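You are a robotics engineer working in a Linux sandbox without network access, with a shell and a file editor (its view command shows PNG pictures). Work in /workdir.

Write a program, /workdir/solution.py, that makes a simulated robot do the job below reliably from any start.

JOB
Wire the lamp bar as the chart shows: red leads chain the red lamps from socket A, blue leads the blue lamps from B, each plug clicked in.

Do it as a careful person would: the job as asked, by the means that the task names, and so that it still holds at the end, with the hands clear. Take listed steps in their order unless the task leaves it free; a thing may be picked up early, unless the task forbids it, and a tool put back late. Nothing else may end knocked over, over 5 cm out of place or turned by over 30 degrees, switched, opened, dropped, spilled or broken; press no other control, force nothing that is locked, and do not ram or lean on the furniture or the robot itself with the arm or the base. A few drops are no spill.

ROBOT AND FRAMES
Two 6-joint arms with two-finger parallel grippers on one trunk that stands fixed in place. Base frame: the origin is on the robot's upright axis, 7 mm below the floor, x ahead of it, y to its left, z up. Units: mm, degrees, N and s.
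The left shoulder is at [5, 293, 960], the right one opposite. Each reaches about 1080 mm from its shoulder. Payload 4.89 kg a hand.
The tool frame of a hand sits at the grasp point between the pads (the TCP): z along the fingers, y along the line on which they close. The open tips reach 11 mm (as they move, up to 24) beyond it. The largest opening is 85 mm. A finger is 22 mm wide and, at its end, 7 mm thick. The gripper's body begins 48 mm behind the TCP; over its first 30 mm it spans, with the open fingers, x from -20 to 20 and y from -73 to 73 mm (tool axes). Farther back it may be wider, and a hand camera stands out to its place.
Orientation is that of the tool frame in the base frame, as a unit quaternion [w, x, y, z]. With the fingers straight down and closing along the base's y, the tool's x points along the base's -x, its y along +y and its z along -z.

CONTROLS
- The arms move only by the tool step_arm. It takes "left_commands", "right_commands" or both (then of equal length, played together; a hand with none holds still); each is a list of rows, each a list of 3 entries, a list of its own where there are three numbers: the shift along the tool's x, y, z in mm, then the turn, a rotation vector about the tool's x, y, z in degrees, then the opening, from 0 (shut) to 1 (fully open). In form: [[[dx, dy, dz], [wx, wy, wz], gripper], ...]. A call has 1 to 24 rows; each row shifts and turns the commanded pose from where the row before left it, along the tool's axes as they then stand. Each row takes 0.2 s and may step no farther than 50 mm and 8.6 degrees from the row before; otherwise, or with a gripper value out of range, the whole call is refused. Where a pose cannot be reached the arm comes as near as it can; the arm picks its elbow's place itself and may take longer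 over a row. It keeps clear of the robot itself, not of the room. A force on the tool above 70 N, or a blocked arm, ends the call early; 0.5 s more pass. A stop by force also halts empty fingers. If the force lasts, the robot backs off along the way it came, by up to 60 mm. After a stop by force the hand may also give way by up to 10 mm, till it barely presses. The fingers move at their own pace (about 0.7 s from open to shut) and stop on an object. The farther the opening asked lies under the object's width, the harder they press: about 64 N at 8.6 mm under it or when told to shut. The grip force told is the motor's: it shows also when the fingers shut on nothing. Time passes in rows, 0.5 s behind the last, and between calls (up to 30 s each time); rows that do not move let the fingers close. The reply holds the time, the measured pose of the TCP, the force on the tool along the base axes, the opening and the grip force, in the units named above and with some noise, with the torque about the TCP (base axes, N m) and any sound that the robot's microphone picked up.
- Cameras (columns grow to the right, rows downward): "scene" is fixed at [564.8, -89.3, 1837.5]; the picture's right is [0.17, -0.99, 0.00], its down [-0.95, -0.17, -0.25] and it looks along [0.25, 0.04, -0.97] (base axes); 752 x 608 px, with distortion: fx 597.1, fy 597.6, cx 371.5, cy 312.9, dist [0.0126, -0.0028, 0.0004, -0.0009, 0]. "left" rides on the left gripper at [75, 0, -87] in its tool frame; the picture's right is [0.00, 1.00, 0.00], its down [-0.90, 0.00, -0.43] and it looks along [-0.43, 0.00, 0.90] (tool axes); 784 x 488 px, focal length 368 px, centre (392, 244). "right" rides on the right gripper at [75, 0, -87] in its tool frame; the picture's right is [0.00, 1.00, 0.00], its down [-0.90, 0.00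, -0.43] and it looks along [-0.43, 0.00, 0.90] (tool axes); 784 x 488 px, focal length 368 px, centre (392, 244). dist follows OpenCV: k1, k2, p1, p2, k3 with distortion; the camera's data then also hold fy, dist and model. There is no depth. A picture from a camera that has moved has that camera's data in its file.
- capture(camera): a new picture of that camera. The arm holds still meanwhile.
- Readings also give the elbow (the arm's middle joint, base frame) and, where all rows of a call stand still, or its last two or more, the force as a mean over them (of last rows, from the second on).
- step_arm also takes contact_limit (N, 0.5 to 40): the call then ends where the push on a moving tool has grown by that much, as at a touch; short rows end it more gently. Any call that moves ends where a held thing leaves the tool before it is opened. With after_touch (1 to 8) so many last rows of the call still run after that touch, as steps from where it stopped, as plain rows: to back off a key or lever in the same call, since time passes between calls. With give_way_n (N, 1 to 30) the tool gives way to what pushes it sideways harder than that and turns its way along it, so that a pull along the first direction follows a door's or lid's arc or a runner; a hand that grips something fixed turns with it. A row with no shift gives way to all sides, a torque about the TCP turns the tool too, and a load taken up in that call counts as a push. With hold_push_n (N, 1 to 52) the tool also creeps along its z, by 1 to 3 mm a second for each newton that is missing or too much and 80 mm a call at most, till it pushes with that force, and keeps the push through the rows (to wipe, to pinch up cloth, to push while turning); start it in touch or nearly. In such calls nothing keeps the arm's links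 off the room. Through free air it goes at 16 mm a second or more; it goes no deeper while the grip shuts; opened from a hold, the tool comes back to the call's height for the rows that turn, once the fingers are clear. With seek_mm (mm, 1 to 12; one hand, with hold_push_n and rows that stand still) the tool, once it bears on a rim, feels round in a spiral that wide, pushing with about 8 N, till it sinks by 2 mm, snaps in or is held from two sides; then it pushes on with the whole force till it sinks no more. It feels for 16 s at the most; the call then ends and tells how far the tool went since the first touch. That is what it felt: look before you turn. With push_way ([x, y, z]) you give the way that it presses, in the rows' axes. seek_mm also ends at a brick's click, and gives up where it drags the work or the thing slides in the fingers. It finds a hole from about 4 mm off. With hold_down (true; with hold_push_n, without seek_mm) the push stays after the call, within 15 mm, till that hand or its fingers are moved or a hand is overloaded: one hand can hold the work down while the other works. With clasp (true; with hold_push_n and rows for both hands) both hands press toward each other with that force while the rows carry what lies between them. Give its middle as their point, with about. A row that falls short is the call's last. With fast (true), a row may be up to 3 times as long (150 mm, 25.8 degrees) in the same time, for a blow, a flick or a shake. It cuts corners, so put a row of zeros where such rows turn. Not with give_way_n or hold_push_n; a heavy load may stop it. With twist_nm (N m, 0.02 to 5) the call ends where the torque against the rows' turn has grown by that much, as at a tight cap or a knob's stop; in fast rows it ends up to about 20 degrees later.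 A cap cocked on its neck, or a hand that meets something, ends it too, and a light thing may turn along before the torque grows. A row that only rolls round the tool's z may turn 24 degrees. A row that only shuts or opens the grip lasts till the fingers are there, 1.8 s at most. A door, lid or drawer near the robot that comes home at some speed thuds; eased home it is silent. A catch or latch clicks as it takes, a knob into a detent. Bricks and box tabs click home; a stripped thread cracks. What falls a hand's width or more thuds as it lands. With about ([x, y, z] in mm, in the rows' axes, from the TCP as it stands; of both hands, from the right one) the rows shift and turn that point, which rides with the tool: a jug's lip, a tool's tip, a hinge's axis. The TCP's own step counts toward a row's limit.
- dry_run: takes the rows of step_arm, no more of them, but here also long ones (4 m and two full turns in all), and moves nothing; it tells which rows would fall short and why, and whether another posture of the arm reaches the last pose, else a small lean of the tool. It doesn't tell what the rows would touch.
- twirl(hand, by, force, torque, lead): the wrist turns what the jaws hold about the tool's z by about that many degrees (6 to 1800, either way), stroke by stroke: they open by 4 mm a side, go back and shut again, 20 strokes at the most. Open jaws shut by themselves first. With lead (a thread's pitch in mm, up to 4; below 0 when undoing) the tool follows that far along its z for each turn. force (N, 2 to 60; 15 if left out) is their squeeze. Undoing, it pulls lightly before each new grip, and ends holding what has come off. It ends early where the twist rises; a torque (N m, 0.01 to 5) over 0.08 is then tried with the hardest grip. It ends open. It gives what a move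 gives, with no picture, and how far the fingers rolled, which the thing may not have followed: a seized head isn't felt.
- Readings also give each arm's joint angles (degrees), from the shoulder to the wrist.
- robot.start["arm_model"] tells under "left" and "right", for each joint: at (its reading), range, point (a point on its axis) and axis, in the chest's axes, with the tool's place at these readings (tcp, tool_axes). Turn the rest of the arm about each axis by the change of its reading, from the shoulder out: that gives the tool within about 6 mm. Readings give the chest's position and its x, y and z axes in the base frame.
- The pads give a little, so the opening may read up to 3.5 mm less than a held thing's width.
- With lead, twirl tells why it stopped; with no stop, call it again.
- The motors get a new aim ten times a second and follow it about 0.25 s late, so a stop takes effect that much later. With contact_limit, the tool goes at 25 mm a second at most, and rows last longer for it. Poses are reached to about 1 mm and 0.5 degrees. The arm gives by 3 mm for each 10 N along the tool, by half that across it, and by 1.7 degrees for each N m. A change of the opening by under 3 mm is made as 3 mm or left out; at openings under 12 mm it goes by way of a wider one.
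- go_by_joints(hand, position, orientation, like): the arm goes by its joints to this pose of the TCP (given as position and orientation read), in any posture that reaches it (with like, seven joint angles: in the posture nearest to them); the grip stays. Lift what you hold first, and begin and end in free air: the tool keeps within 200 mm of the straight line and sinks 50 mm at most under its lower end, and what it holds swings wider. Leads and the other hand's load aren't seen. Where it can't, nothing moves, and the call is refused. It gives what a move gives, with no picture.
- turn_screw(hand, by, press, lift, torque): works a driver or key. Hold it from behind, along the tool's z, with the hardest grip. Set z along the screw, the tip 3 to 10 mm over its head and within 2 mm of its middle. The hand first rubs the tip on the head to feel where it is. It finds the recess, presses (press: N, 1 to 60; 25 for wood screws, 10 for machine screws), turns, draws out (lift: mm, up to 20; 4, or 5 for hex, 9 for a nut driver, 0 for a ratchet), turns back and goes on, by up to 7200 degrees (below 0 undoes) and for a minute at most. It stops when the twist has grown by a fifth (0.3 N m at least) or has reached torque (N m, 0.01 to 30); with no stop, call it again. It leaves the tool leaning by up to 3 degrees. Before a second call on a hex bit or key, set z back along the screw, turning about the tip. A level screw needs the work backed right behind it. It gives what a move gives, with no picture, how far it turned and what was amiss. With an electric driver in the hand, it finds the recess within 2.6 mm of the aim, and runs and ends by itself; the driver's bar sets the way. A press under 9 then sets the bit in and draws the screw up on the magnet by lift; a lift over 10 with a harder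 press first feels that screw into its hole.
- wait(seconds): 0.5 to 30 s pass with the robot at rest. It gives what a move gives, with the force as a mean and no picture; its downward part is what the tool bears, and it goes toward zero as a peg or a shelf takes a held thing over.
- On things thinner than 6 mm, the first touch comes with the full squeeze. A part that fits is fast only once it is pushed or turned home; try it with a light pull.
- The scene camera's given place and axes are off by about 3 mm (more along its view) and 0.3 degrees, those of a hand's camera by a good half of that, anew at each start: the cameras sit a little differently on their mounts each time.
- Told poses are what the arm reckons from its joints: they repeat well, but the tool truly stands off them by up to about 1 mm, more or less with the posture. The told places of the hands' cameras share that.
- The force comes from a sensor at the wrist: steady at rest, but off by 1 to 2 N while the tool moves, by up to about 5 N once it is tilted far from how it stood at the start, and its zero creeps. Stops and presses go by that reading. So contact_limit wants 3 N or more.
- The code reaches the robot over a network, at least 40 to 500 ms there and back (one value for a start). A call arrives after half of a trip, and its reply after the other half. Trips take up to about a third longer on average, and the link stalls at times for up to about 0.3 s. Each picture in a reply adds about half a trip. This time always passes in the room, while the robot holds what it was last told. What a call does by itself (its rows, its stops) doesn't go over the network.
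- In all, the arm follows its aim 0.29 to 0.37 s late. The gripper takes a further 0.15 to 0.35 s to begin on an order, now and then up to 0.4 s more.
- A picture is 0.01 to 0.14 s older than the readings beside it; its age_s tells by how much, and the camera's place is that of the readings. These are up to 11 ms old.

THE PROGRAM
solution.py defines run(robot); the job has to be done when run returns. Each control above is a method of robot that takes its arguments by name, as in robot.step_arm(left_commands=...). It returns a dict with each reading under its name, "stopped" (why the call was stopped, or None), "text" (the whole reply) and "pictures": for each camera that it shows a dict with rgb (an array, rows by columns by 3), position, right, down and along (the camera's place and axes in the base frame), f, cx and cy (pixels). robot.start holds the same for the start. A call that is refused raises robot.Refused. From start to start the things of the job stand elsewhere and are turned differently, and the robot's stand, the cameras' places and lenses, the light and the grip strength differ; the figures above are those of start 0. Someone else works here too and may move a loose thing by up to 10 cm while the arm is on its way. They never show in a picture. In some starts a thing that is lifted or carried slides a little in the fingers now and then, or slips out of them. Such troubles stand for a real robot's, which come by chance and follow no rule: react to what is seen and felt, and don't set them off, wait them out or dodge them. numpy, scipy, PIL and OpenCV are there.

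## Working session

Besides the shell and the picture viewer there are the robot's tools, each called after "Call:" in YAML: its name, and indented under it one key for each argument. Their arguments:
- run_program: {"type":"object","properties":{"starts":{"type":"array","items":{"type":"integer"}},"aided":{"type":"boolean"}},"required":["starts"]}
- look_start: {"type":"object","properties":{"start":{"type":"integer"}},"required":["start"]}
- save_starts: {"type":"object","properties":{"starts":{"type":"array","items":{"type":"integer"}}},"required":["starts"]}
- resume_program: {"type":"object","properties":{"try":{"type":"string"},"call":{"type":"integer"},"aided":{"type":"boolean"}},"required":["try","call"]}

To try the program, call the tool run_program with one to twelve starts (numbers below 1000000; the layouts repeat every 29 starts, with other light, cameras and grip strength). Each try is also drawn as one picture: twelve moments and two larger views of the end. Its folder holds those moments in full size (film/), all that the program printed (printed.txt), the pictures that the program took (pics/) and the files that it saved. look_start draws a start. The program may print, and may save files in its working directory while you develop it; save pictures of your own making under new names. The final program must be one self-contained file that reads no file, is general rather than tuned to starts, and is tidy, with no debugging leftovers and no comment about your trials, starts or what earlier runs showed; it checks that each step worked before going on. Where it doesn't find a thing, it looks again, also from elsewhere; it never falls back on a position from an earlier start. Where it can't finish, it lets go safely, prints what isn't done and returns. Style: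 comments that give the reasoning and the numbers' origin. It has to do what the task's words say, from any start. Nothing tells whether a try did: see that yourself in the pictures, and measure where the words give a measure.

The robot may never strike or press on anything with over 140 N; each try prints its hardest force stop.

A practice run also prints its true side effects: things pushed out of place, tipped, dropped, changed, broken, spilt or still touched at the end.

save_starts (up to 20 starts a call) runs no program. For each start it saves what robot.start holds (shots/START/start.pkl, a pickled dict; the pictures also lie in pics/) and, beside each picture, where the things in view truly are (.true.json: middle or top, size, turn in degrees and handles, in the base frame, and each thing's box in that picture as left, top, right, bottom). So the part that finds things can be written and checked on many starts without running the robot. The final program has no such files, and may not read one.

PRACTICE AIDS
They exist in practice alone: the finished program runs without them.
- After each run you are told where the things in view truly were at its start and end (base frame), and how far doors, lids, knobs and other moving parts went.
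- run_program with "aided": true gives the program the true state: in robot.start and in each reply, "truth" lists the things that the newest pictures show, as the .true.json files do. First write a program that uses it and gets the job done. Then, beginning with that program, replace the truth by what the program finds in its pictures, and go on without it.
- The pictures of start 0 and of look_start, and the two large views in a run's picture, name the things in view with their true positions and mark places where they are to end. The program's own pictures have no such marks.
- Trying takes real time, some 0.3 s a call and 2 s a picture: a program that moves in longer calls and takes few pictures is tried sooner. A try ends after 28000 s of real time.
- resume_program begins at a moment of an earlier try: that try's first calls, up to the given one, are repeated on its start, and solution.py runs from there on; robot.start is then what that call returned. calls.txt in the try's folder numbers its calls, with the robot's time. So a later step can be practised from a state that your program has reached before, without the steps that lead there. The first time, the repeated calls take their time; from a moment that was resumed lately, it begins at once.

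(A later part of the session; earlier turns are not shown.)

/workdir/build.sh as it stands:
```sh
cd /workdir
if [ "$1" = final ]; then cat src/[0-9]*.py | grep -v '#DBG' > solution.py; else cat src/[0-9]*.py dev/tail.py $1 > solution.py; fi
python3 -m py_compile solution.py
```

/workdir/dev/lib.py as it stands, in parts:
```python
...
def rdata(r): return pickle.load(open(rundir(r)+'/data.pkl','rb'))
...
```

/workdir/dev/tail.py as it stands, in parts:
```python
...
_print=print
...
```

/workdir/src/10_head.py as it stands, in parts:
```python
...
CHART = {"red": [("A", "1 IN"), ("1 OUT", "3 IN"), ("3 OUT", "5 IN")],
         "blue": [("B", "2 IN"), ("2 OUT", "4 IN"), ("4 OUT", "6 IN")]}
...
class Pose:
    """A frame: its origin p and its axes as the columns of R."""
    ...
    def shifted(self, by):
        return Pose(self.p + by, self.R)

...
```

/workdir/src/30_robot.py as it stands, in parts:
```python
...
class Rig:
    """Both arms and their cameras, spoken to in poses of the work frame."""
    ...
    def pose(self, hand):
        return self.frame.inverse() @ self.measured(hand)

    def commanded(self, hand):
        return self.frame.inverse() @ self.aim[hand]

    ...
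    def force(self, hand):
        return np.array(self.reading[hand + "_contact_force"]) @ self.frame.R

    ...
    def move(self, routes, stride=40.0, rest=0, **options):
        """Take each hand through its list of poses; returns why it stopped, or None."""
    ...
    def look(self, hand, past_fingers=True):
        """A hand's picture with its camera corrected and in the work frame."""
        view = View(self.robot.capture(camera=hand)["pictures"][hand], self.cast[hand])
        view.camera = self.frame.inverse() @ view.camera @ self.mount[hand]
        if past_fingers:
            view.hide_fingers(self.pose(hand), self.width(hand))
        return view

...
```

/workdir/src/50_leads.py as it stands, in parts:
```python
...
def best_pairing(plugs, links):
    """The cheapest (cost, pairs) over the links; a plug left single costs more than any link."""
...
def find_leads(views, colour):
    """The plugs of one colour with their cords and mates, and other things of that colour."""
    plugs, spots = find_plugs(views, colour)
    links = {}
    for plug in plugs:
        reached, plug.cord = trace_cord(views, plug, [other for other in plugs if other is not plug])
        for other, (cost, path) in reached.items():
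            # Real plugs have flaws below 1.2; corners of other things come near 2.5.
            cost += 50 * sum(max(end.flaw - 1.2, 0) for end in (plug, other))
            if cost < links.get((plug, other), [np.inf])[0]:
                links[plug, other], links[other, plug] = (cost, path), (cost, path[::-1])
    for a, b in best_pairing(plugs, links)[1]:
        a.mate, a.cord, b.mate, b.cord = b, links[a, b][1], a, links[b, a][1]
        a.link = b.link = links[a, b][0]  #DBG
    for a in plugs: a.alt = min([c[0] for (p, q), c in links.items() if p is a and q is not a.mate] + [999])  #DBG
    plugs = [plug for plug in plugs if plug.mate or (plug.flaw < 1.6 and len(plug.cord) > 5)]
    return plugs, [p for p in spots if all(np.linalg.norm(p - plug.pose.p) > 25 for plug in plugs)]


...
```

```bash
cd /workdir && cat src/70_work.py dev/tail.py dev/lib.py dev/a.py
```

```text
# ------------------------------------------------------------------ handling

TOUCH = 5.0  # N; just above what the wrist sensor is off by while it moves
TUG = 10.0  # N; a cord that pulls this hard is caught, long before it could tear
CLEAR_HEIGHT = 200.0  # a TCP this high passes over the bulbs
MAX_MOVES = 60  # twelve do it when nothing goes wrong


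def reach_over(rig, hand, tool, opening, span):
    """Bring a hand above a grip while the other makes way for work over that span of y."""
    other = HANDS[hand == "left"]
    y = max(max(span) + 380, 0) if other == "left" else min(min(span) - 380, -570)
    hover = tool.shifted(-HOVER * tool.R[:, 2])
    above = Pose(np.array([min(hover.p[0], -70), hover.p[1], CLEAR_HEIGHT]), hover.R)
    rig.opening[hand] = opening
    rig.travel({hand: [above], other: [rig.viewpoint(other, (-330, y, 340), (-130, y, 0))]})
    rig.travel({hand: [hover.shifted(-30 * tool.R[:, 2]), hover]}, stride=25, rest=1)


def lower_onto(rig, hand, tool):
    """Feel down to a grip; returns by how much the hand stopped short of it."""
    rig.move({hand: [tool.shifted(-(HOVER - 10) * tool.R[:, 2]), tool]}, stride=12, contact_limit=TOUCH)
    return rig.pose(hand).local(tool.p)[2]


def close_on(rig, hand, thickness):
    rig.grip(hand, 0.0)
    # The opening may read 3.5 mm low; a body taken over its edges is 4.5 mm wider.
    if not max(thickness - 3.5, 0.4) < rig.width(hand) < thickness + 4.5:
        raise Trouble(f"the jaws closed to {rig.width(hand)} mm instead of {thickness}")


def let_go(rig, hand, opening):
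    """Open no wider than there was room for, and rise clear of the leads and the bar."""
    if rig.opening[hand] < opening:
        rig.opening[hand] = opening
        rig.move({hand: []}, rest=3)
    tool = rig.commanded(hand)
    if tool.p[2] < CLEAR_HEIGHT - 10:
        out = tool.shifted(-HOVER * tool.R[:, 2])
        rig.move({hand: [out]}, stride=15)
        rig.move({hand: [Pose(np.array([min(out.p[0], -70), out.p[1], CLEAR_HEIGHT]), out.R)]})


def pick_up(rig, plug, grip):
    """Take a plug by its body; returns its pose in the tool frame."""
    hand = grip.hand
    reach_over(rig, hand, plug.pose @ grip.tool, grip.opening, (plug.pose.p[1], SOCKET_Y[plug.goal]))
    # A last close look sharpens the place, and shows if the lead has been moved meanwhile.
    view = rig.look(hand)
    pose, miss = fit_plug([view], plug.colour, plug.pose, (1.5, 1.5, 0.2, 5, 0.5, 3))
    print_dbg("hover", plug.pose.local(pose.p).round(1), turn_vector(plug.pose.R.T @ pose.R).round(1), round(miss, 2))  #DBG
    if miss > 0.8 or np.linalg.norm(pose.p - plug.pose.p) > 4 or view.inside(plug.colour, pose.p)[0] < -3:
        raise Trouble("the plug is no longer where it was seen")
    pose = Pose(pose.p, attitude(heading(pose.R[:, 0]), slope(pose.R[:, 0])))
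    short = lower_onto(rig, hand, pose @ grip.tool)
    if short > 2.5:
        raise Trouble(f"the fingers met something {short:.0f} mm above the grip")
    close_on(rig, hand, 2 * BODY_HALF[1])
    # The jaws centre and square the body; only its place and tilt between them are free.
    held = rig.pose(hand).inverse() @ pose
    return Pose(held.p * [1, 0, 1], hand_axes(0, slope(-held.R[:, 0])))


def look_in_hand(rig, hand, colour, held):
    """The held plug's pose in the tool frame, as the camera sees it now."""
    tool = rig.pose(hand)
    view = rig.look(hand, past_fingers=False)
    pose, miss = fit_plug([view], colour, tool @ held, (1.5, 0.5, 1.0, 1, 8, 1))
    now = tool.inverse() @ pose
    print_dbg("inhand", held.local(now.p).round(1), turn_vector(held.R.T @ now.R).round(1), round(miss, 2))  #DBG
    tilt = turn_vector(held.R.T @ now.R)[1]
    shift = held.local(now.p) * [1, 0, 1]
    if miss > 0.8 or np.linalg.norm(shift) > 4 or abs(tilt) > 10:
        raise Trouble("the plug has slid in the fingers")
    # Tilts under 3 degrees are within this one view's error, and the socket takes them.
    return held @ Pose(shift, turn(tilt * Y * (abs(tilt) > 3)))


def press(rig, hand, force, **options):
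    """Push along the socket's axis; returns whether the click was heard."""
    way = (rig.commanded(hand).R.T @ X).tolist()
    reply = rig.play({hand: [rig.aim[hand]] * 6}, hold_push_n=force, push_way=way, **options)
    return any(sound in str(reply.get("heard")) for sound in ("snap", "click"))


def holds_fast(rig, hand):
    """A light pull: a latched plug resists it, a loose one comes along."""
    here = rig.pose(hand)
    fast = rig.move({hand: [here.shifted(-6 * X)]}, stride=0.5, contact_limit=TOUCH) is not None
    fast = fast and rig.force(hand)[0] > 2
    rig.move({hand: [here]}, stride=2, contact_limit=TUG)
    return fast


def push_home(rig, hand, held):
    """Feel the pin into the hole and push till it clicks; returns whether it is home."""
    def gap():
        return -(rig.pose(hand) @ held).place(BODY_HALF[0] * X)[0]

    clicked = press(rig, hand, 32.0, seek_mm=4.0)
    print_dbg("pressed", clicked, round(gap(), 1))  #DBG
    # The stiffest catches take 49 N; push that hard only once the pin is surely in.
    if not clicked and gap() < 6.5:
        clicked = press(rig, hand, 52.0)
        print_dbg("pressed hard", clicked, round(gap(), 1))  #DBG
    return gap() < 3.5 and (clicked or holds_fast(rig, hand))


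def lay_down(rig, hand, held, around):
    """Put a held plug on the nearest open ground, to be taken afresh."""
    plug = rig.pose(hand) @ held
    back = plug.shifted(min(LAY_HIGH[0] - 10 - plug.p[0], 0) * X)
    offsets = np.array(list(itertools.product(range(-50, 1, 10), range(-30, 31, 10), [0])))
    places = back.p + offsets
    places[:, :2] = np.clip(places[:, :2], LAY_LOW, LAY_HIGH)
    worth = np.minimum(around.open_ground(places), 36) - 0.1 * np.linalg.norm(offsets, axis=1)
    over = Pose(places[worth.argmax()], plug.R)
    rig.move({hand: [back @ held.inverse(), over @ held.inverse()]}, stride=12, contact_limit=TUG)
    tool = rig.commanded(hand)
    rig.move({hand: [tool.shifted((BODY_HALF[2] + 1 - (tool @ held).p[2]) * Z)]},
             stride=8, contact_limit=TOUCH)


def seat(rig, plug, grip, route, around):
    """Take a plug, carry it to its socket and click it in."""
    hand, held = grip.hand, None
    try:
        held = pick_up(rig, plug, grip)
        if plug.socket != plug.goal:
            if plug.socket:  # out of a wrong socket, straight back and by the body
                rig.travel({hand: [before_socket(plug.socket).shifted(-8 * X) @ held.inverse()]}, stride=3)
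            rig.travel({hand: [pose @ held.inverse() for pose in route]},
                       stride=15, rest=1, contact_limit=TUG)
            held = look_in_hand(rig, hand, plug.colour, held)
            rig.travel({hand: [before_socket(plug.goal) @ held.inverse()]}, contact_limit=TUG)
        if not push_home(rig, hand, held):
            raise Trouble(f"no click at socket {plug.goal}")
    except Trouble:
        if held and rig.width(hand) > 8:
            lay_down(rig, hand, held, around)
        raise
    finally:
        let_go(rig, hand, min(grip.opening, 24.0))


def slide(rig, shift):
    hand = shift.hand
    try:
        reach_over(rig, hand, shift.start, shift.opening, (shift.start.p[1], shift.end.p[1]))
        # A lying cord is only 4 mm high, so the tips feel for the bench and rise a hair.
        lying = shift.thickness < 5 and shift.start.place([11, 0, 24])[2] < 1.5
        short = lower_onto(rig, hand, shift.start.shifted(-4.0 * lying * Z)) - 4.0 * lying
        if short > 2.5:
            raise Trouble(f"the fingers met something {short:.0f} mm above the grip")
        if lying:
            rig.move({hand: [rig.pose(hand).shifted(0.7 * Z)]})
        close_on(rig, hand, shift.thickness)
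        rig.travel({hand: [pose.shifted(SLIDE_LIFT * Z) for pose in (shift.start, shift.end)]},
                   stride=15, contact_limit=TUG)
        rig.move({hand: [shift.end.shifted(Z)]}, contact_limit=TOUCH)
    finally:
        let_go(rig, hand, shift.opening)


# ------------------------------------------------------------------ the job

class Job:
    def __init__(self, rig):
        self.rig = rig
        self.scene = Scene([], [])
        self.clicked = set()
        self.failures = dict.fromkeys(SOCKETS, 0)
        self.chance = np.random.default_rng(0)

    def missing(self):
        """The chart's lines that the last survey did not show wired and clicked in."""
        wired = [(a.colour, {a.socket, b.socket}) for a, b in self.scene.leads]
        return [f"{colour} lead {line[0]} - {line[1]}" for colour in COLOURS for line in CHART[colour]
                if (colour, set(line)) not in wired or not self.clicked.issuperset(line)]

    def take_stock(self):
        self.scene = survey(self.rig)
        assign_goals(self.scene)
        if self.scene.complete:  # a plug that stands 3 mm proud has come out again
            self.clicked &= {plug.socket for plug in self.scene.plugs
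                             if plug.pose.p[0] > -BODY_HALF[0] - 3}

    def try_to_seat(self, plug):
        """Seat a plug if the hand can get at it; returns whether it could."""
        around = Surroundings(self.scene, plug)
        grip = plug_grip(self.rig, plug, around)
        start = before_socket(plug.socket).shifted(-8 * X) if plug.socket else plug.pose
        route = grip and carry_route(self.rig, start, before_socket(plug.goal), grip, around)
        if not route:
            print_dbg("cannot seat", plug.goal, "grip" if not grip else "route")  #DBG
            return False
        self.failures[plug.goal] += 1
        seat(self.rig, plug, grip, route, around)
        self.failures[plug.goal] = 0
        self.clicked.add(plug.goal)
        return True

    def try_to_free(self, plug):
        shift = None if plug.socket else plan_shift(self.rig, self.scene, plug, self.chance)
        if shift:
            self.failures[plug.goal] = 0
            slide(self.rig, shift)
        return shift is not None

    def make_a_move(self):
        """Do the most useful thing that can be done; returns whether there was one."""
        unsure = [plug for plug in self.scene.plugs
                  if plug.goal and plug.socket == plug.goal and plug.goal not in self.clicked]
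        waiting = unsure + order_of_work(self.scene)
        untraced = [plug for plug in self.scene.plugs if not plug.goal]
        # A plug that failed twice where it lies is better moved before the next try.
        return (any(self.try_to_seat(plug) for plug in waiting if self.failures[plug.goal] < 2)
                or any(self.try_to_free(plug) for plug in waiting + untraced)
                or any(self.try_to_seat(plug) for plug in waiting))

    def wire(self):
        idle = 0
        for _ in range(MAX_MOVES):
            try:
                self.take_stock()
                if not self.missing() or idle >= 3:
                    return
                idle = 0 if self.make_a_move() else idle + 1
            except Trouble as trouble:
                print(f"Looking again: {trouble}")
        self.take_stock()


def run(robot):
    rig = Rig(robot)
    job = Job(rig)
    try:
        locate_bar(rig)
        job.wire()
    except Trouble as trouble:
        print(f"Stopped: {trouble}")
    missing = job.missing()
    print("Not done: " + "; ".join(missing) if missing else "All six leads are wired and clicked in.")


# ---- development logging
import pickle as _pk, time as _tm
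_log=open('log.txt','w'); _looks=[]; _surveys=[]; _n=[0]; _stat=dict(seat=0,slide=0,trouble=0,extra=0); _t0=_tm.time()
_print=print
def print_dbg(*a): _print(*a,file=_log,flush=True)
def print(*a):
    print_dbg('!!',*a)
    if str(a[0]).startswith('Looking'): _stat['trouble']+=1
    else: _print(*a,_stat,round(_tm.time()-_t0))
def _desc(p):
    L=np.linalg.norm(np.diff(p.cord,axis=0),axis=1).sum()
    return f"{p.colour:4} {p.pose.p.round(1).tolist()} yaw {heading(p.pose.R[:,0]):.0f} pit {slope(p.pose.R[:,0]):.0f} flaw {p.flaw:.2f} L {L:.0f} link {getattr(p,'link',-1):.0f} alt {p.alt:.0f} in {p.socket} goal {p.goal}"
def _wrap(obj,name,after=None,before=None):
    f=obj[name] if isinstance(obj,dict) else getattr(obj,name)
    def g(*a,**k):
        if before: before(*a,**k)
        r=f(*a,**k)
        if after: after(r,*a,**k)
        return r
    obj.__setitem__(name,g) if isinstance(obj,dict) else setattr(obj,name,g)
def _cap(v,rig,c): _n[0]+=1; _looks.append(None)
def _look(v,rig,h,past_fingers=True):
    _n[0]+=1; t=rig.pose(h); v.n=len(_looks); _looks.append((h,v.camera.p,v.camera.R,t.p,t.R,rig.width(h),rig.cast[h],past_fingers))
    if rig.width(h)<80: print_dbg('  look',v.n)
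    _pk.dump(dict(looks=_looks,surveys=_surveys,bar=(rig.frame.p,rig.frame.R),start={k:rig.robot.start[k] for k in rig.robot.start if k!='pictures'}),open('data.pkl','wb'))
def _play(r,rig,tracks,**k):
    _n[0]+=1
    if len(tracks)==1 or r['stopped'] or r.get('heard'):
        h=list(tracks)[0]; t=rig.pose(h)
        print_dbg('    call',_n[0],r['clock'],h,t.p.round(1).tolist(),'F',rig.force(h).round(1).tolist(),'w',rig.width(h),r.get('heard') or '',str(r['stopped'] or '')[:110],[v for q,v in r.items() if 'first touch' in q] or '')
def _scene(s,views):
    _surveys.append([v.n for v in views]); _stat['extra']+=len(views)>8
    print_dbg('SURVEY',len(_surveys)-1,'views',len(views),'plugs',len(s.plugs),'leads',len(s.leads),'flaw',round(max([p.flaw for p in s.plugs]+[0]),2),'link',round(max([getattr(p,'link',0) for p in s.plugs]+[0])),'alt',round(min([p.alt for p in s.plugs]+[999])),'strays',[p.round().tolist() for p in s.strays if p[1]>-700])
    d=_pk.load(open('data.pkl','rb')); d['surveys']=_surveys; _pk.dump(d,open('data.pkl','wb'))
def _stock(r,job):
    for p in job.scene.plugs: print_dbg('      .',_desc(p))
def _seat(rig,plug,grip,route,around): _stat['seat']+=1; print_dbg('SEAT',_desc(plug),grip.hand,grip.opening,grip.tool.p.round(1).tolist(),'lean',round(-slope(grip.tool.R[:,0])),'h',route[0].p[2].round())
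def _slide(rig,s): _stat['slide']+=1; print_dbg('SLIDE',s.hand,s.thickness,s.start.p.round(),s.end.p.round())
_wrap(Rig,'look',_look); _wrap(Rig,'capture',_cap); _wrap(Rig,'play',_play); _wrap(globals(),'read_scene',_scene); _wrap(Job,'take_stock',_stock)
_wrap(globals(),'seat',before=_seat); _wrap(globals(),'slide',before=_slide)
_wrap(globals(),'plan_shift',lambda r,rig,sc,p,c:print_dbg('FREE',_desc(p),r is not None))
_wrap(globals(),'fit_bar',lambda r,a,h,e:print_dbg('BAR',r[0].p.round(1),len(h),round(r[2],2),[(m.p.round(1).tolist(),turn_vector(m.R).round(2).tolist()) for m in r[1].values()]))
import glob
from u import *
for f in sorted(glob.glob('/workdir/src/[0-9]*.py')): exec(compile(open(f).read(),f,'exec'))
def draw(v,plugs,strays=(),k=1):
    im=cv2.resize(v.rgb,None,fx=k,fy=k)
    P=lambda X_:((v.project(X_)[0]+.5)*k-.5).round().astype(np.int32)
    for p in plugs:
        c=np.array(list(itertools.product((-1,1),repeat=3)))*BODY_HALF
        cv2.polylines(im,[cv2.convexHull(P(p.pose.place(c)))],True,(255,255,0) if p.mate else (255,0,255))
        cv2.polylines(im,[P(p.pose.place([[0,0,0],[25,0,0]]))],False,(255,255,255))
        if p.cord is not None: cv2.polylines(im,[P(p.cord)],False,(255,255,255))
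    for s in strays: cv2.circle(im,P(s),4,(0,255,255))
    return im[::-1,::-1]
def desc(p):
    L=np.linalg.norm(np.diff(p.cord,axis=0),axis=1).sum()
    return f"{p.colour:4} {p.pose.p.round(1)} yaw {heading(p.pose.R[:,0]):.0f} pit {np.degrees(np.arcsin(p.pose.R[2,0])):.0f} roll {np.degrees(np.arcsin(p.pose.R[2,1])):.0f} flaw {p.flaw:.2f} L {L:.0f} link {getattr(p,'link',-1):.0f} alt {p.alt:.0f} z {p.cord[:,2].min():.0f}..{p.cord[:,2].max():.0f} {p.socket}"
def loadv(s):
    r=f'/workdir/runs/006_start{s}'
    D=pickle.load(open(r+'/data.pkl','rb')); bar=Pose(*D['bar'])
    F=sorted(glob.glob(r+'/pics/*.png'))[-8:]; V=[]
    for f,(h,cp,cR,tp,tR) in zip(F,D['views']):
        v=View(pic(f)); v.camera=Pose(cp,cR); v.hide_fingers(Pose(tp,tR),85); V.append(v)
    for k in (0,1):
        c=colour_cast(V[k::2],IDENTITY)
        for v in V[k::2]: v.masks=colour_masks(v.rgb,c)
    return V,bar
def zoom(v,c,P=(),r=32,k=6):
    u,w=v.project(c)[0].round().astype(int); u=np.clip(u,r,783-r); w=np.clip(w,r,487-r)
    im=draw(v,P,k=k)[::-1,::-1].copy()
    for col in COLOURS:
        m=(cv2.resize(v.distance(col),None,fx=k,fy=k)>0).astype(np.uint8); im[m!=cv2.erode(m,np.ones((2,2)))]=(0,255,0)
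    return im[(w-r)*k:(w+r)*k,(u-r)*k:(u+r)*k][::-1,::-1]
print_dbg=print
import types,time
def rundir(r): return sorted(glob.glob(f'/workdir/runs/*_start{r}'))[-1] if '_' not in str(r) else f'/workdir/runs/{r}'
def rdata(r): return pickle.load(open(rundir(r)+'/data.pkl','rb'))
def rview(r,n):
    h,cp,cR,tp,tR,w,cast,pf=rdata(r)['looks'][n]
    F=sorted(glob.glob(rundir(r)+'/pics/*.png'),key=lambda f:int(f.split('/')[-1].split('_')[0]))[3:]
    v=View(pic(F[n]),cast); v.camera=Pose(cp,cR); v.tool=Pose(tp,tR)
    if pf: v.hide_fingers(v.tool,w)
    return v
def rsurvey(r,k): return [rview(r,n) for n in rdata(r)['surveys'][k]]
def rrig(r):
    D=rdata(r); rig=Rig(types.SimpleNamespace(start=D['start'])); rig.frame=Pose(*D['bar']); return rig
from lib import *
for s in (0,1,4,6,7,21,26,28):
    V,bar=loadv(s); t=time.time(); sc=read_scene(V); t1=time.time()-t
    rig=Rig(types.SimpleNamespace(start=load(s))); rig.frame=bar
    assign_goals(sc); t=time.time(); O=order_of_work(sc); t2=time.time()-t; out=[]
    for p in O:
        a=Surroundings(sc,p); g=plug_grip(rig,p,a); r=g and carry_route(rig,p.pose,before_socket(p.goal),g,a)
        out.append(p.goal+('' if r else '(noroute)' if g else '(X)'))
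        if not r and s==21: plan_shift(rig,sc,p,np.random.default_rng(0))
    print(s,len(sc.plugs),sc.complete,len(sc.strays),np.round([t1,t2,time.time()-t],1),'flaw',round(max(p.flaw for p in sc.plugs),2),'link',round(max(getattr(p,'link',0) for p in sc.plugs)),out)
g=astride(10,-2,0,5.8); print(g.place([[11,0,24],[-11,0,24]])); h=g.inverse(); print(h.R,hand_axes(0,slope(-h.R[:,0])))
```

```bash
cd /workdir && python3 - <<'E'
p='src/50_leads.py'; s=open(p).read()
old=s[s.index("    for a, b in best_pairing(plugs, links)[1]:"):s.index("    return plugs, [p for p in spots")]
new='''    # There are three leads of a colour; whatever else looked like one is another thing.
    pairs = sorted(best_pairing(plugs, links)[1], key=lambda pair: links[pair][0])[:len(CHART[colour])]
    for a, b in pairs:
        a.mate, a.cord, b.mate, b.cord = b, links[a, b][1], a, links[b, a][1]
        a.link = b.link = links[a, b][0]  #DBG
    for a in plugs: a.alt = min([c[0] for (p, q), c in links.items() if p is a and q is not a.mate] + [999])  #DBG
    plugs = [plug for plug in plugs
             if plug.mate or (len(pairs) < len(CHART[colour]) and plug.flaw < 1.4 and len(plug.cord) > 5)]
'''
s=s.replace(old,new).replace("corners of other things come near 2.5.","corners of other things come near 2.")
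open(p,'w').write(s)
E
sh build.sh && cd dev && python3 a.py
```

```text
0 12 True 8 [5.1 0.1 0.5] flaw 0.84 link 24 ['2 IN', 'A', '5 IN(X)', '6 IN', '4 OUT', 'B', '2 OUT', '3 IN', '1 OUT', '3 OUT', '4 IN', '1 IN']
1 12 True 7 [4.9 0.1 0.4] flaw 0.6 link 15 ['2 IN', 'B', '2 OUT', '1 OUT', '3 IN', '5 IN', '3 OUT(X)', 'A', '6 IN', '4 IN(X)', '4 OUT', '1 IN']
4 12 True 6 [4.8 0.1 0.3] flaw 0.75 link 18 ['3 OUT', 'B', '2 IN', '3 IN', '4 IN', '4 OUT', '1 IN', '1 OUT', 'A(X)', '5 IN', '6 IN', '2 OUT']
6 12 True 6 [4.9 0.1 0.4] flaw 0.72 link 7 ['3 OUT', '2 OUT(X)', '2 IN', 'B', '3 IN', '1 IN', '6 IN', '1 OUT', '4 IN(X)', 'A', '5 IN', '4 OUT']
7 12 True 6 [4.9 0.1 0.3] flaw 0.61 link 11 ['1 IN', '1 OUT', '6 IN', '3 IN', 'A', '2 IN', 'B', '2 OUT', '4 IN', '5 IN', '4 OUT', '3 OUT']
shift 10.1 [ -62. -625.    5.] [160.  55. -35.]
shift 11.9 [ -20. -668.    3.] [160. 140.   0.]
21 12 True 7 [4.9 0.1 1.6] flaw 0.61 link 14 ['3 OUT', '2 IN', 'B', 'A', '4 IN', '2 OUT', '1 IN', '3 IN', '1 OUT', '4 OUT(X)', '6 IN(X)', '5 IN']
26 12 True 5 [4.9 0.1 0.4] flaw 0.69 link 26 ['3 OUT', '2 IN', 'B', '5 IN', '4 IN', '1 IN', '4 OUT', '1 OUT', '2 OUT', 'A', '6 IN', '3 IN']
28 12 False 5 [5.1 0.  0.5] flaw 0.61 link 10 ['3 IN(X)', '3 OUT', '1 OUT', 'B(X)', '2 OUT', '4 IN', '5 IN', '6 IN(X)', '2 IN(X)', '4 OUT']
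[[-12.15   0.    -5.8 ]
 [  9.52   0.    -1.98]]
[[-0.98  0.   -0.17]
 [ 0.    1.    0.  ]
 [ 0.17  0.   -0.98]] [[-0.98  0.   -0.17]
 [ 0.    1.    0.  ]
 [ 0.17  0.   -0.98]]
```

Call:
run_program:
  starts: [0]

```text
start 0: the program ran to its end; ended at 969 s after 570 calls; force stops 0; side effects: none; picture: runs/007_start0/film.png
truly, at the start (base frame, mm): red plug lead middle [680.0, 164.0, 751.0]; red barrel plug middle [770.0, 127.0, 754.0], turned -129.0 degrees; red barrel plug middle [729.0, 102.0, 754.0], turned -111.0 degrees; red plug lead middle [727.0, -59.0, 752.0]; red barrel plug middle [809.0, -17.0, 754.0], turned -82.0 degrees; red barrel plug middle [816.0, -75.0, 754.0], turned -76.0 degrees; red plug lead middle [742.0, -308.0, 750.0]; red barrel plug middle [794.0, -237.0, 754.0], turned -69.0 degrees; red barrel plug middle [829.0, -284.0, 754.0], turned -37.0 degrees; blue plug lead middle [723.0, 127.0, 750.0]; blue barrel plug middle [808.0, 170.0, 754.0], turned -88.0 degrees; blue barrel plug middle [809.0, 89.0, 754.0], turned -100.0 degrees; blue plug lead middle [727.0, -119.0, 750.0]; blue barrel plug middle [816.0, -131.0, 754.0], turned -115.0 degrees; blue barrel plug middle [802.0, -159.0, 754.0], turned -99.0 degrees; blue plug lead middle [664.0, -474.0, 750.0]
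truly, at the end (base frame, mm): red plug lead middle [796.0, 171.0, 775.0]; red barrel plug middle [885.0, 215.0, 783.0], turned -95.0 degrees; red barrel plug middle [875.0, 111.0, 784.0], turned -96.0 degrees; red plug lead middle [785.0, 4.0, 774.0]; red barrel plug middle [871.0, 69.0, 784.0], turned -96.0 degrees; red barrel plug middle [857.0, -77.0, 783.0], turned -97.0 degrees; red plug lead middle [767.0, -184.0, 775.0]; red barrel plug middle [852.0, -120.0, 783.0], turned -94.0 degrees; red barrel plug middle [839.0, -267.0, 783.0], turned -96.0 degrees; blue plug lead middle [795.0, 99.0, 773.0]; blue barrel plug middle [881.0, 173.0, 783.0], turned -94.0 degrees; blue barrel plug middle [866.0, 17.0, 783.0], turned -97.0 degrees; blue plug lead middle [775.0, -92.0, 774.0]; blue barrel plug middle [862.0, -26.0, 783.0], turned -94.0 degrees; blue barrel plug middle [848.0, -172.0, 783.0], turned -97.0 degrees; blue plug lead middle [757.0, -280.0, 776.0]
All six leads are wired and clicked in. {'seat': 22, 'slide': 0, 'trouble': 10, 'extra': 1} 998
```

View /workdir/runs/007_start0/film.png

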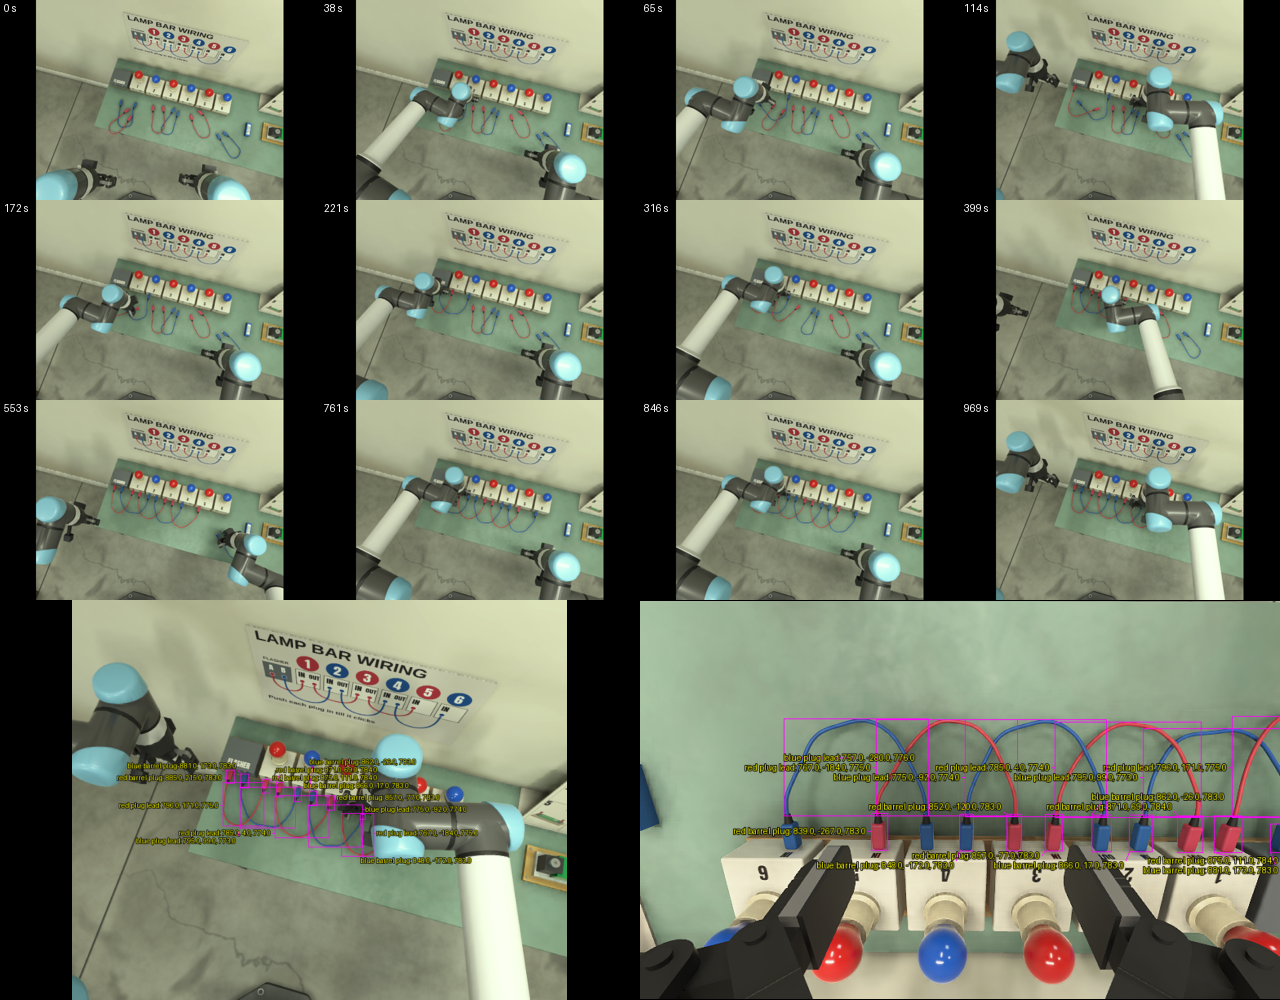

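```bash
cd /workdir; grep -v '^      \.' runs/007_start0/log.txt | grep -v '^    call' | grep -v '^  look' | cut -c1-170
```

```text
BAR [901.3 216.  746.5] 47 0.21 [([0.9, -0.0, 4.0], [0.01, -0.15, 0.21]), ([0.7, 0.1, 1.8], [-0.08, -0.1, 0.22])]
BAR [901.2 215.9 746.5] 53 0.2 [([0.9, -0.0, 3.9], [0.01, -0.15, 0.19]), ([0.8, 0.1, 1.8], [-0.1, -0.14, 0.23])]
SURVEY 0 views 8 plugs 12 leads 6 flaw 0.81 link 23 alt 999 strays []
SEAT blue [-79.6, -134.5, 7.0] yaw -5 pit 0 flaw 0.64 L 268 link 23 alt 999 in None goal 2 IN left 24 [-5.5, 0.0, 19.7] lean 10 h 36.0
hover [ 1.2 -0.  -0.1] [0.2 0.3 0.2] 0.16
inhand [ 1.8  0.3 -1.2] [0.2 1.2 0.5] 0.13
pressed True -1.9
SURVEY 1 views 8 plugs 12 leads 6 flaw 0.74 link 19 alt 999 strays []
SEAT red  [-83.7, -128.2, 7.0] yaw -18 pit 0 flaw 0.52 L 264 link 5 alt 999 in None goal A left 24 [-5.5, 0.0, 19.7] lean 10 h 36.0
hover [1.4 0.  0. ] [-1.4  0.2 -0.2] 0.13
inhand [ 0.8 -0.   0.8] [0.2 2.1 0.5] 0.08
pressed False 2.5
pressed hard False 2.5
!! Looking again: no click at socket A
SURVEY 2 views 8 plugs 12 leads 6 flaw 0.82 link 18 alt 999 strays []
SEAT red  [-19.2, -1.2, 39.5] yaw 0 pit -3 flaw 0.40 L 264 link 5 alt 999 in A goal A left 24 [-5.5, 0.0, 19.7] lean 10 h 36.0
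hover [-0.5  0.  -0. ] [-1.7  0.2 -0.1] 0.08
pressed False 4.0
pressed hard False 4.0
!! Looking again: no click at socket A
SURVEY 3 views 8 plugs 12 leads 6 flaw 0.79 link 20 alt 999 strays []
SEAT red  [-97.1, -151.5, 7.0] yaw -56 pit 0 flaw 0.60 L 265 link 5 alt 999 in None goal 1 IN left 24 [-5.5, 0.0, 19.7] lean 10 h 36.0
hover [ 1.4  0.3 -0. ] [-4.5  0.4  0.2] 0.1
inhand [0.4 0.4 0.3] [0.1 1.8 0. ] 0.07
pressed True -0.3
SURVEY 4 views 8 plugs 12 leads 6 flaw 0.91 link 18 alt 999 strays []
SEAT blue [-84.4, -62.3, 7.0] yaw 54 pit 0 flaw 0.79 L 266 link 13 alt 999 in None goal B left 24 [-5.5, 0.0, 19.7] lean 10 h 36.0
hover [ 1.  -0.2 -0.1] [-0.   0.6  0. ] 0.14
inhand [ 1.4  0.3 -0. ] [ 0.1 -0.2  0.6] 0.06
pressed True -1.1
SURVEY 5 views 8 plugs 12 leads 6 flaw 0.85 link 18 alt 999 strays []
SEAT red  [-69.3, -240.1, 7.0] yaw 13 pit 0 flaw 0.59 L 263 link 6 alt 999 in None goal 1 OUT left 24 [-5.5, 0.0, 19.7] lean 10 h 56.0
hover [ 0.9  0.2 -0.1] [1.8 0.4 0.1] 0.1
inhand [0.6 0.2 0.5] [-0.   1.2  0.2] 0.06
pressed False 2.1
pressed hard False 2.1
!! Looking again: no click at socket 1 OUT
SURVEY 6 views 8 plugs 12 leads 6 flaw 0.82 link 17 alt 999 strays []
SEAT red  [-18.2, -147.7, 38.2] yaw -1 pit -6 flaw 0.60 L 264 link 6 alt 999 in 1 OUT goal 1 OUT left 24 [-5.5, 0.0, 19.7] lean 10 h 36.0
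hover [ 0.4 -0.2 -0. ] [-4.7  0.   0.1] 0.11
pressed False 2.8
pressed hard False 2.5
!! Looking again: no click at socket 1 OUT
SURVEY 7 views 8 plugs 12 leads 6 flaw 0.75 link 17 alt 999 strays []
SEAT red  [-55.5, -264.4, 7.0] yaw -33 pit 0 flaw 0.61 L 264 link 6 alt 999 in None goal 3 IN right 24 [-5.5, 0.0, 19.7] lean 10 h 36.0
hover [-0.8 -0.5 -0.1] [2.4 0.3 0.5] 0.1
inhand [ 0.  -0.7  0.3] [ 0.   1.7 -0.6] 0.05
pressed True 1.1
SURVEY 8 views 8 plugs 12 leads 6 flaw 0.9 link 20 alt 999 strays []
SEAT blue [-51.2, -352.9, 7.0] yaw -19 pit 0 flaw 0.80 L 266 link 11 alt 999 in None goal 2 OUT right 22 [-11.5, 2.0, 19.7] lean 10 h 61.0
hover [-0.5 -0.1 -0.1] [0.1 0.6 0.4] 0.16
inhand [ 2.1 -0.5 -1.3] [ 0.   0.6 -0.1] 0.16
pressed True -0.6
SURVEY 9 views 8 plugs 12 leads 6 flaw 0.94 link 19 alt 999 strays []
SEAT blue [-58.7, -366.8, 7.0] yaw -35 pit 0 flaw 0.71 L 266 link 9 alt 999 in None goal 4 IN right 24 [-5.5, 0.0, 19.7] lean 10 h 36.0
hover [-0.2 -0.3 -0.1] [ 2.1  0.6 -0.7] 0.17
inhand [ 0.9  0.3 -0.4] [0.4 0.7 0.8] 0.62
pressed True -0.4
SURVEY 10 views 8 plugs 12 leads 6 flaw 0.86 link 19 alt 999 strays []
SEAT red  [-62.9, -460.5, 7.0] yaw 26 pit 0 flaw 0.54 L 263 link 7 alt 999 in None goal 3 OUT right 24 [-5.5, 0.0, 19.7] lean 10 h 58.0
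hover [ 0.3  0.1 -0. ] [0.2 0.4 0.2] 0.09
inhand [ 0.8 -0.1 -0.5] [-0.   1.  -0.5] 0.07
pressed True 0.3
SURVEY 11 views 8 plugs 12 leads 6 flaw 0.92 link 19 alt 147 strays []
SEAT red  [-35.9, -455.9, 7.0] yaw -3 pit 0 flaw 0.48 L 265 link 6 alt 999 in None goal 5 IN right 24 [-5.5, 0.0, 19.7] lean 10 h 36.0
hover [-0.1  0.3 -0. ] [0.  0.3 0.2] 0.09
inhand [ 0.8 -0.7 -0.9] [ 0.2  1.  -0.5] 0.08
pressed True -0.9
SURVEY 12 views 8 plugs 12 leads 6 flaw 0.95 link 18 alt 999 strays []
SEAT blue [-127.8, -626.8, 7.0] yaw 43 pit 0 flaw 0.84 L 267 link 9 alt 999 in None goal 4 OUT right 24 [-5.5, 0.0, 19.7] lean 10 h 54.0
hover [ 1.5 -0.2 -0.1] [-0.3  0.5  0.8] 0.16
inhand [ 2.1 -0.4 -1.9] [-0.9  0.1 -0.4] 0.49
pressed True -2.1
SURVEY 13 views 8 plugs 12 leads 6 flaw 0.81 link 18 alt 999 strays []
SEAT blue [-73.5, -567.5, 7.0] yaw -37 pit 0 flaw 0.78 L 267 link 9 alt 999 in None goal 6 IN right 24 [-5.5, 0.0, 19.7] lean 10 h 36.0
hover [ 0.2  0.  -0.1] [-0.3  0.5 -0.2] 0.16
inhand [-0.4  0.3  0.4] [1.  1.6 0.8] 0.81
!! Looking again: the plug has slid in the fingers
SURVEY 14 views 8 plugs 12 leads 6 flaw 0.9 link 17 alt 999 strays []
SEAT blue [-23.8, -527.1, 7.0] yaw -7 pit 0 flaw 0.78 L 266 link 9 alt 999 in None goal 6 IN right 24 [-5.5, 0.0, 19.7] lean 10 h 36.0
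hover [ 0.1  0.4 -0.1] [-0.2  0.5 -0.1] 0.14
inhand [-0.3  0.4  0.1] [1.1 1.6 0.9] 0.68
pressed True -0.5
SURVEY 15 views 8 plugs 12 leads 6 flaw 0.9 link 19 alt 999 strays []
SEAT red  [-19.7, -1.1, 39.6] yaw -0 pit -2 flaw 0.44 L 265 link 7 alt 999 in A goal A left 24 [-5.5, 0.0, 19.7] lean 10 h 36.0
hover [-0.5  0.4 -0. ] [4.6 0.2 0.5] 0.05
!! Looking again: the fingers met something 6 mm above the grip
SURVEY 16 views 8 plugs 12 leads 6 flaw 0.76 link 19 alt 999 strays []
SEAT red  [-19.0, -0.8, 36.5] yaw -1 pit 4 flaw 0.46 L 266 link 7 alt 999 in A goal A left 24 [-5.5, 0.0, 19.7] lean 10 h 36.0
hover [-0.3  0.3  0. ] [ 0.1  0.1 -0.5] 0.08
pressed True 0.8
SURVEY 17 views 8 plugs 12 leads 6 flaw 0.86 link 19 alt 999 strays []
SEAT red  [-18.0, -148.2, 37.4] yaw -1 pit -4 flaw 0.63 L 264 link 9 alt 999 in 1 OUT goal 1 OUT left 24 [-5.5, 0.0, 19.7] lean 10 h 36.0
hover [ 0.4 -0.   0. ] [-1.   0.   1.1] 0.11
pressed False 2.2
pressed hard False 2.1
!! Looking again: no click at socket 1 OUT
SURVEY 18 views 8 plugs 12 leads 6 flaw 0.8 link 19 alt 999 strays []
SEAT red  [-17.6, -148.9, 37.9] yaw 2 pit -6 flaw 0.49 L 265 link 9 alt 999 in 1 OUT goal 1 OUT left 24 [-5.5, 0.0, 19.7] lean 10 h 36.0
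hover [0.3 0.  0. ] [-0.1  0.1  0.4] 0.09
pressed False 2.1
pressed hard False 2.0
!! Looking again: no click at socket 1 OUT
SURVEY 19 views 8 plugs 12 leads 6 flaw 0.73 link 18 alt 999 strays []
SEAT red  [-17.7, -148.3, 38.3] yaw -0 pit -6 flaw 0.57 L 265 link 9 alt 999 in 1 OUT goal 1 OUT left 24 [-5.5, 0.0, 19.7] lean 10 h 36.0
hover [ 0.5  0.1 -0. ] [-0.9  0.2  0.9] 0.09
pressed False 2.3
pressed hard False 2.2
!! Looking again: no click at socket 1 OUT
SURVEY 20 views 8 plugs 11 leads 5 flaw 0.83 link 20 alt 999 strays [[-10.0, -149.0, 34.0]]
SURVEY 21 views 14 plugs 12 leads 6 flaw 0.78 link 20 alt 999 strays []
SEAT red  [-17.9, -148.0, 38.7] yaw -0 pit -5 flaw 0.48 L 266 link 10 alt 999 in 1 OUT goal 1 OUT left 24 [-5.5, 0.0, 19.7] lean 10 h 36.0
hover [ 0.4 -0.  -0. ] [-1.5  0.2  0.2] 0.1
pressed False 2.6
pressed hard False 2.6
!! Looking again: no click at socket 1 OUT
SURVEY 22 views 8 plugs 12 leads 6 flaw 0.83 link 19 alt 999 strays []
SEAT red  [-17.7, -147.8, 38.5] yaw -1 pit -5 flaw 0.56 L 267 link 11 alt 999 in 1 OUT goal 1 OUT left 24 [-5.5, 0.0, 19.7] lean 10 h 36.0
hover [ 0.3  0.1 -0.1] [2.1 0.3 0.4] 0.12
pressed False 2.0
pressed hard True 0.8
SURVEY 23 views 8 plugs 12 leads 6 flaw 0.86 link 18 alt 999 strays []
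!! All six leads are wired and clicked in.
```

```bash
cd /workdir && grep -v '^      \.' runs/007_start0/log.txt | sed -n '4,75p' | cut -c1-230; tail -14 runs/007_start0/log.txt; ls runs/007_start0; sed -n '52,58p' runs/007_start0/calls.txt | cut -c1-300
```

```text
SEAT blue [-79.6, -134.5, 7.0] yaw -5 pit 0 flaw 0.64 L 268 link 23 alt 999 in None goal 2 IN left 24 [-5.5, 0.0, 19.7] lean 10 h 36.0
    call 26 28.1 left [-94.1, -132.8, 81.0] F [0.4, 0.2, 0.8] w 24.4   
  look 16
hover [ 1.2 -0.  -0.1] [0.2 0.3 0.2] 0.16
    call 28 31.1 left [-83.8, -134.2, 26.6] F [0.4, 0.4, 0.8] w 24.4   
    call 29 32.6 left [-83.7, -134.1, 26.7] F [0.1, 0.2, 1.7] w 14.1   
    call 30 38.4 left [-34.1, -200.8, 55.5] F [0.6, 0.3, 0.7] w 14.1   
  look 17
inhand [ 1.8  0.3 -1.2] [0.2 1.2 0.5] 0.13
    call 32 39.4 left [-35.0, -201.4, 56.8] F [0.4, -0.1, 0.9] w 14.1   
    call 33 44.5 left [-18.4, -201.5, 57.7] F [-5.6, 1.2, 3.1] w 14.1 snap stopped in row 6 (left hand): it sank and bears again, or is held from two sides; the commanded pose is now th [[8.8, -1.0, 0.9]]
pressed True -1.9
    call 34 46.8 left [-18.5, -201.5, 57.6] F [-0.9, 0.5, 0.1] w 23.5   
    call 35 48.3 left [-22.5, -201.9, 111.8] F [-0.3, 0.7, 0.5] w 23.5   
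    call 36 49.6 left [-69.5, -201.9, 198.9] F [0.4, -0.1, 0.6] w 23.5   
SURVEY 1 views 8 plugs 12 leads 6 flaw 0.74 link 19 alt 999 strays []
SEAT red  [-83.7, -128.2, 7.0] yaw -18 pit 0 flaw 0.52 L 264 link 5 alt 999 in None goal A left 24 [-5.5, 0.0, 19.7] lean 10 h 36.0
    call 50 68.3 left [-97.4, -123.2, 79.9] F [-0.3, 0.3, 1.1] w 23.5   
  look 26
hover [1.4 0.  0. ] [-1.4  0.2 -0.2] 0.13
    call 52 71.3 left [-87.1, -126.9, 26.0] F [0.2, -0.1, 1.3] w 23.5   
    call 53 73.1 left [-87.2, -127.0, 26.4] F [-0.1, -0.7, 1.8] w 14.1   
    call 54 81.0 left [-33.2, 0.6, 54.7] F [-0.4, 0.1, 0.7] w 14.1   
  look 27
inhand [ 0.8 -0.   0.8] [0.2 2.1 0.5] 0.08
    call 56 82.0 left [-34.2, -0.1, 53.9] F [0.1, 0.1, 1.0] w 14.1   
    call 57 94.0 left [-20.9, -0.9, 58.2] F [-5.2, -0.5, 2.6] w 14.1  stopped in row 6 (left hand): it sank and bears again, or is held from two sides; the commanded pose is now th [[7.2, -1.2, 4.2]]
pressed False 2.5
    call 58 95.9 left [-20.7, -1.0, 58.4] F [-51.6, 4.0, 10.5] w 14.1   
pressed hard False 2.5
    call 59 96.9 left [-20.8, -1.0, 58.2] F [-3.4, -0.3, 2.6] w 14.1  stopped in row 2 (left hand): the force on the tool changed by as much as was asked; the commanded pose now li 
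    call 60 97.8 left [-20.9, -0.9, 58.1] F [0.1, -1.2, 2.5] w 14.1   
    call 61 98.9 left [-21.2, -0.9, 58.0] F [0.6, -0.6, 0.7] w 14.1  stopped in row 2 (left hand): the force on the tool changed by as much as was asked; the commanded pose now li 
    call 62 99.9 left [-21.0, -0.9, 58.2] F [0.1, -0.6, 0.8] w 14.1  stopped in row 2 (left hand): the force on the tool changed by as much as was asked; the commanded pose now li 
    call 63 101.8 left [-21.0, -0.9, 58.1] F [0.2, -0.1, 0.8] w 23.5   
    call 64 103.3 left [-23.7, -0.5, 112.4] F [0.5, 1.2, 0.4] w 23.5   
    call 65 104.7 left [-69.4, 0.0, 200.3] F [0.1, 0.2, 0.4] w 23.5   
!! Looking again: no click at socket A
SURVEY 2 views 8 plugs 12 leads 6 flaw 0.82 link 18 alt 999 strays []
SEAT red  [-19.2, -1.2, 39.5] yaw 0 pit -3 flaw 0.40 L 264 link 5 alt 999 in A goal A left 24 [-5.5, 0.0, 19.7] lean 10 h 36.0
    call 79 123.0 left [-30.0, -1.2, 113.8] F [-0.4, 0.4, 0.5] w 24.0   
  look 36
hover [-0.5  0.  -0. ] [-1.7  0.2 -0.1] 0.08
    call 81 126.1 left [-23.8, -1.2, 59.0] F [-0.1, 0.5, 0.6] w 24.0   
    call 82 127.8 left [-23.8, -1.1, 59.0] F [-0.1, 0.8, 0.5] w 14.1   
    call 83 145.1 left [-20.9, -0.7, 61.5] F [-5.0, -0.1, 3.2] w 14.1  stopped in row 6 (left hand): it sank and bears again, or is held from two sides; the commanded pose is now th [[2.8, 0.2, 2.1]]
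pressed False 4.0
    call 84 147.0 left [-20.7, -0.6, 61.7] F [-52.4, 4.9, 11.0] w 14.1   
pressed hard False 4.0
    call 85 148.7 left [-21.2, -0.6, 61.3] F [-0.4, 0.3, 1.2] w 14.1  stopped in row 3 (left hand): the force on the tool changed by as much as was asked; the commanded pose now li 
    call 86 149.7 left [-21.3, -0.6, 61.3] F [-0.2, 0.3, 0.8] w 14.1  stopped in row 2 (left hand): the force on the tool changed by as much as was asked; the commanded pose now li 
    call 87 151.6 left [-21.2, -0.6, 61.2] F [-0.1, 0.4, 0.9] w 23.5   
    call 88 153.1 left [-21.8, -0.7, 116.1] F [0.2, 0.4, -0.3] w 23.5   
    call 89 154.4 left [-68.9, -0.4, 200.7] F [-0.2, 1.4, 0.9] w 23.5   
!! Looking again: no click at socket A
SURVEY 3 views 8 plugs 12 leads 6 flaw 0.79 link 20 alt 999 strays []
SEAT red  [-97.1, -151.5, 7.0] yaw -56 pit 0 flaw 0.60 L 265 link 5 alt 999 in None goal 1 IN left 24 [-5.5, 0.0, 19.7] lean 10 h 36.0
    call 103 172.2 left [-105.3, -139.0, 81.7] F [-0.7, 0.5, 0.9] w 24.4   
  look 45
hover [ 1.4  0.3 -0. ] [-4.5  0.4  0.2] 0.1
    call 105 175.2 left [-99.6, -148.1, 27.0] F [-0.3, 0.6, 0.7] w 24.4   
    call 106 176.9 left [-99.6, -148.1, 27.0] F [-0.3, 0.4, 0.9] w 14.1   
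    call 107 182.3 left [-34.4, -105.8, 55.8] F [-0.4, 0.9, 0.6] w 14.1   
  look 46
inhand [0.4 0.4 0.3] [0.1 1.8 0. ] 0.07
    call 109 183.3 left [-34.3, -105.8, 55.9] F [-0.3, 1.0, 0.5] w 14.1   
    call 110 189.2 left [-19.3, -106.6, 57.6] F [-4.9, 0.5, 2.2] w 14.1 snap stopped in row 6 (left hand): it sank and bears again, or is held from two sides; the commanded pose is now th [[8.7, -1.2, 2.5]]
pressed True -0.3
    call 111 191.5 left [-19.4, -106.5, 57.5] F [-0.1, 0.2, 0.1] w 23.5   
    call 112 193.0 left [-23.3, -107.9, 112.0] F [0.3, 0.4, 0.9] w 23.5   
    call 113 194.3 left [-69.7, -107.5, 199.2] F [0.4, 0.5, 0.7] w 23.5   
SURVEY 4 views 8 plugs 12 leads 6 flaw 0.91 link 18 alt 999 strays []
SURVEY 23 views 8 plugs 12 leads 6 flaw 0.86 link 18 alt 999 strays []
      . red  [-15.1, -486.0, 36.1] yaw -2 pit -1 flaw 0.44 L 265 link 9 alt 999 in 5 IN goal 5 IN
      . red  [-15.6, -338.7, 36.8] yaw 1 pit -4 flaw 0.45 L 265 link 9 alt 999 in 3 OUT goal 3 OUT
      . red  [-14.8, -295.4, 36.0] yaw -1 pit -2 flaw 0.45 L 264 link 9 alt 999 in 3 IN goal 3 IN
      . red  [-15.5, -1.3, 38.8] yaw 2 pit -4 flaw 0.46 L 266 link 8 alt 999 in A goal A
      . red  [-16.1, -147.9, 37.7] yaw -1 pit -4 flaw 0.55 L 264 link 9 alt 999 in 1 OUT goal 1 OUT
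      . red  [-15.8, -106.0, 37.6] yaw -1 pit -5 flaw 0.61 L 266 link 8 alt 999 in 1 IN goal 1 IN
      . blue [-15.9, -43.6, 38.1] yaw 1 pit -2 flaw 0.42 L 267 link 18 alt 999 in B goal B
      . blue [-16.4, -243.5, 37.0] yaw 1 pit -2 flaw 0.52 L 266 link 13 alt 999 in 2 OUT goal 2 OUT
      . blue [-16.6, -200.4, 36.6] yaw -2 pit -2 flaw 0.69 L 267 link 18 alt 999 in 2 IN goal 2 IN
      . blue [-16.0, -433.5, 37.2] yaw 1 pit -4 flaw 0.72 L 266 link 11 alt 999 in 4 OUT goal 4 OUT
      . blue [-15.7, -581.4, 37.3] yaw -1 pit -5 flaw 0.82 L 266 link 11 alt 999 in 6 IN goal 6 IN
      . blue [-16.1, -390.8, 37.0] yaw -1 pit -3 flaw 0.86 L 266 link 13 alt 999 in 4 IN goal 4 IN
!! All six leads are wired and clicked in.
calls.txt
data.pkl
film
film.png
log.txt
pics
printed.txt
solution.py
52 71.3 s step_arm
53 73.1 s step_arm
54 81.0 s step_arm
55 81.1 s capture
56 82.0 s step_arm
57 94.0 s step_arm
58 95.9 s step_arm
```

```bash
cd /workdir/dev && python3 - <<'E'
from lib import *
D=rdata('007_start0'); p,R=D['bar']
open('t_sock.py','w').write(f'''
def run(robot):
    rig=Rig(robot); rig.frame=Pose(np.array({p.tolist()}),np.array({R.tolist()})); h='left'; rig.opening[h]=0
    home=rig.commanded(h)
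    for dy,dz in [(0,0),(0,1),(0,2),(0,3),(0,4),(0,5),(0,6),(0,8),(0,-1),(0,-2),(0,-3),(0,-4),(1,1),(2,1),(3,1),(4,1),(6,1),(-1,1),(-2,1),(-3,1),(-4,1),(-6,1),(0,1)]:
        s=home.shifted(np.array([0,dy,dz]))
        rig.move({{h:[s]}},stride=5)
        st=rig.move({{h:[s.shifted(17*X)]}},stride=0.75,contact_limit=5)
        _print(dy,dz,(rig.pose(h).p-home.p).round(1),rig.force(h).round(1),rig.reading.get('heard'),bool(st))
        rig.reading['heard']=None
        rig.move({{h:[s]}},stride=3)
    rig.look(h,False)
''')
E
cd .. && sh build.sh dev/t_sock.py
```

```text
(no output)
```

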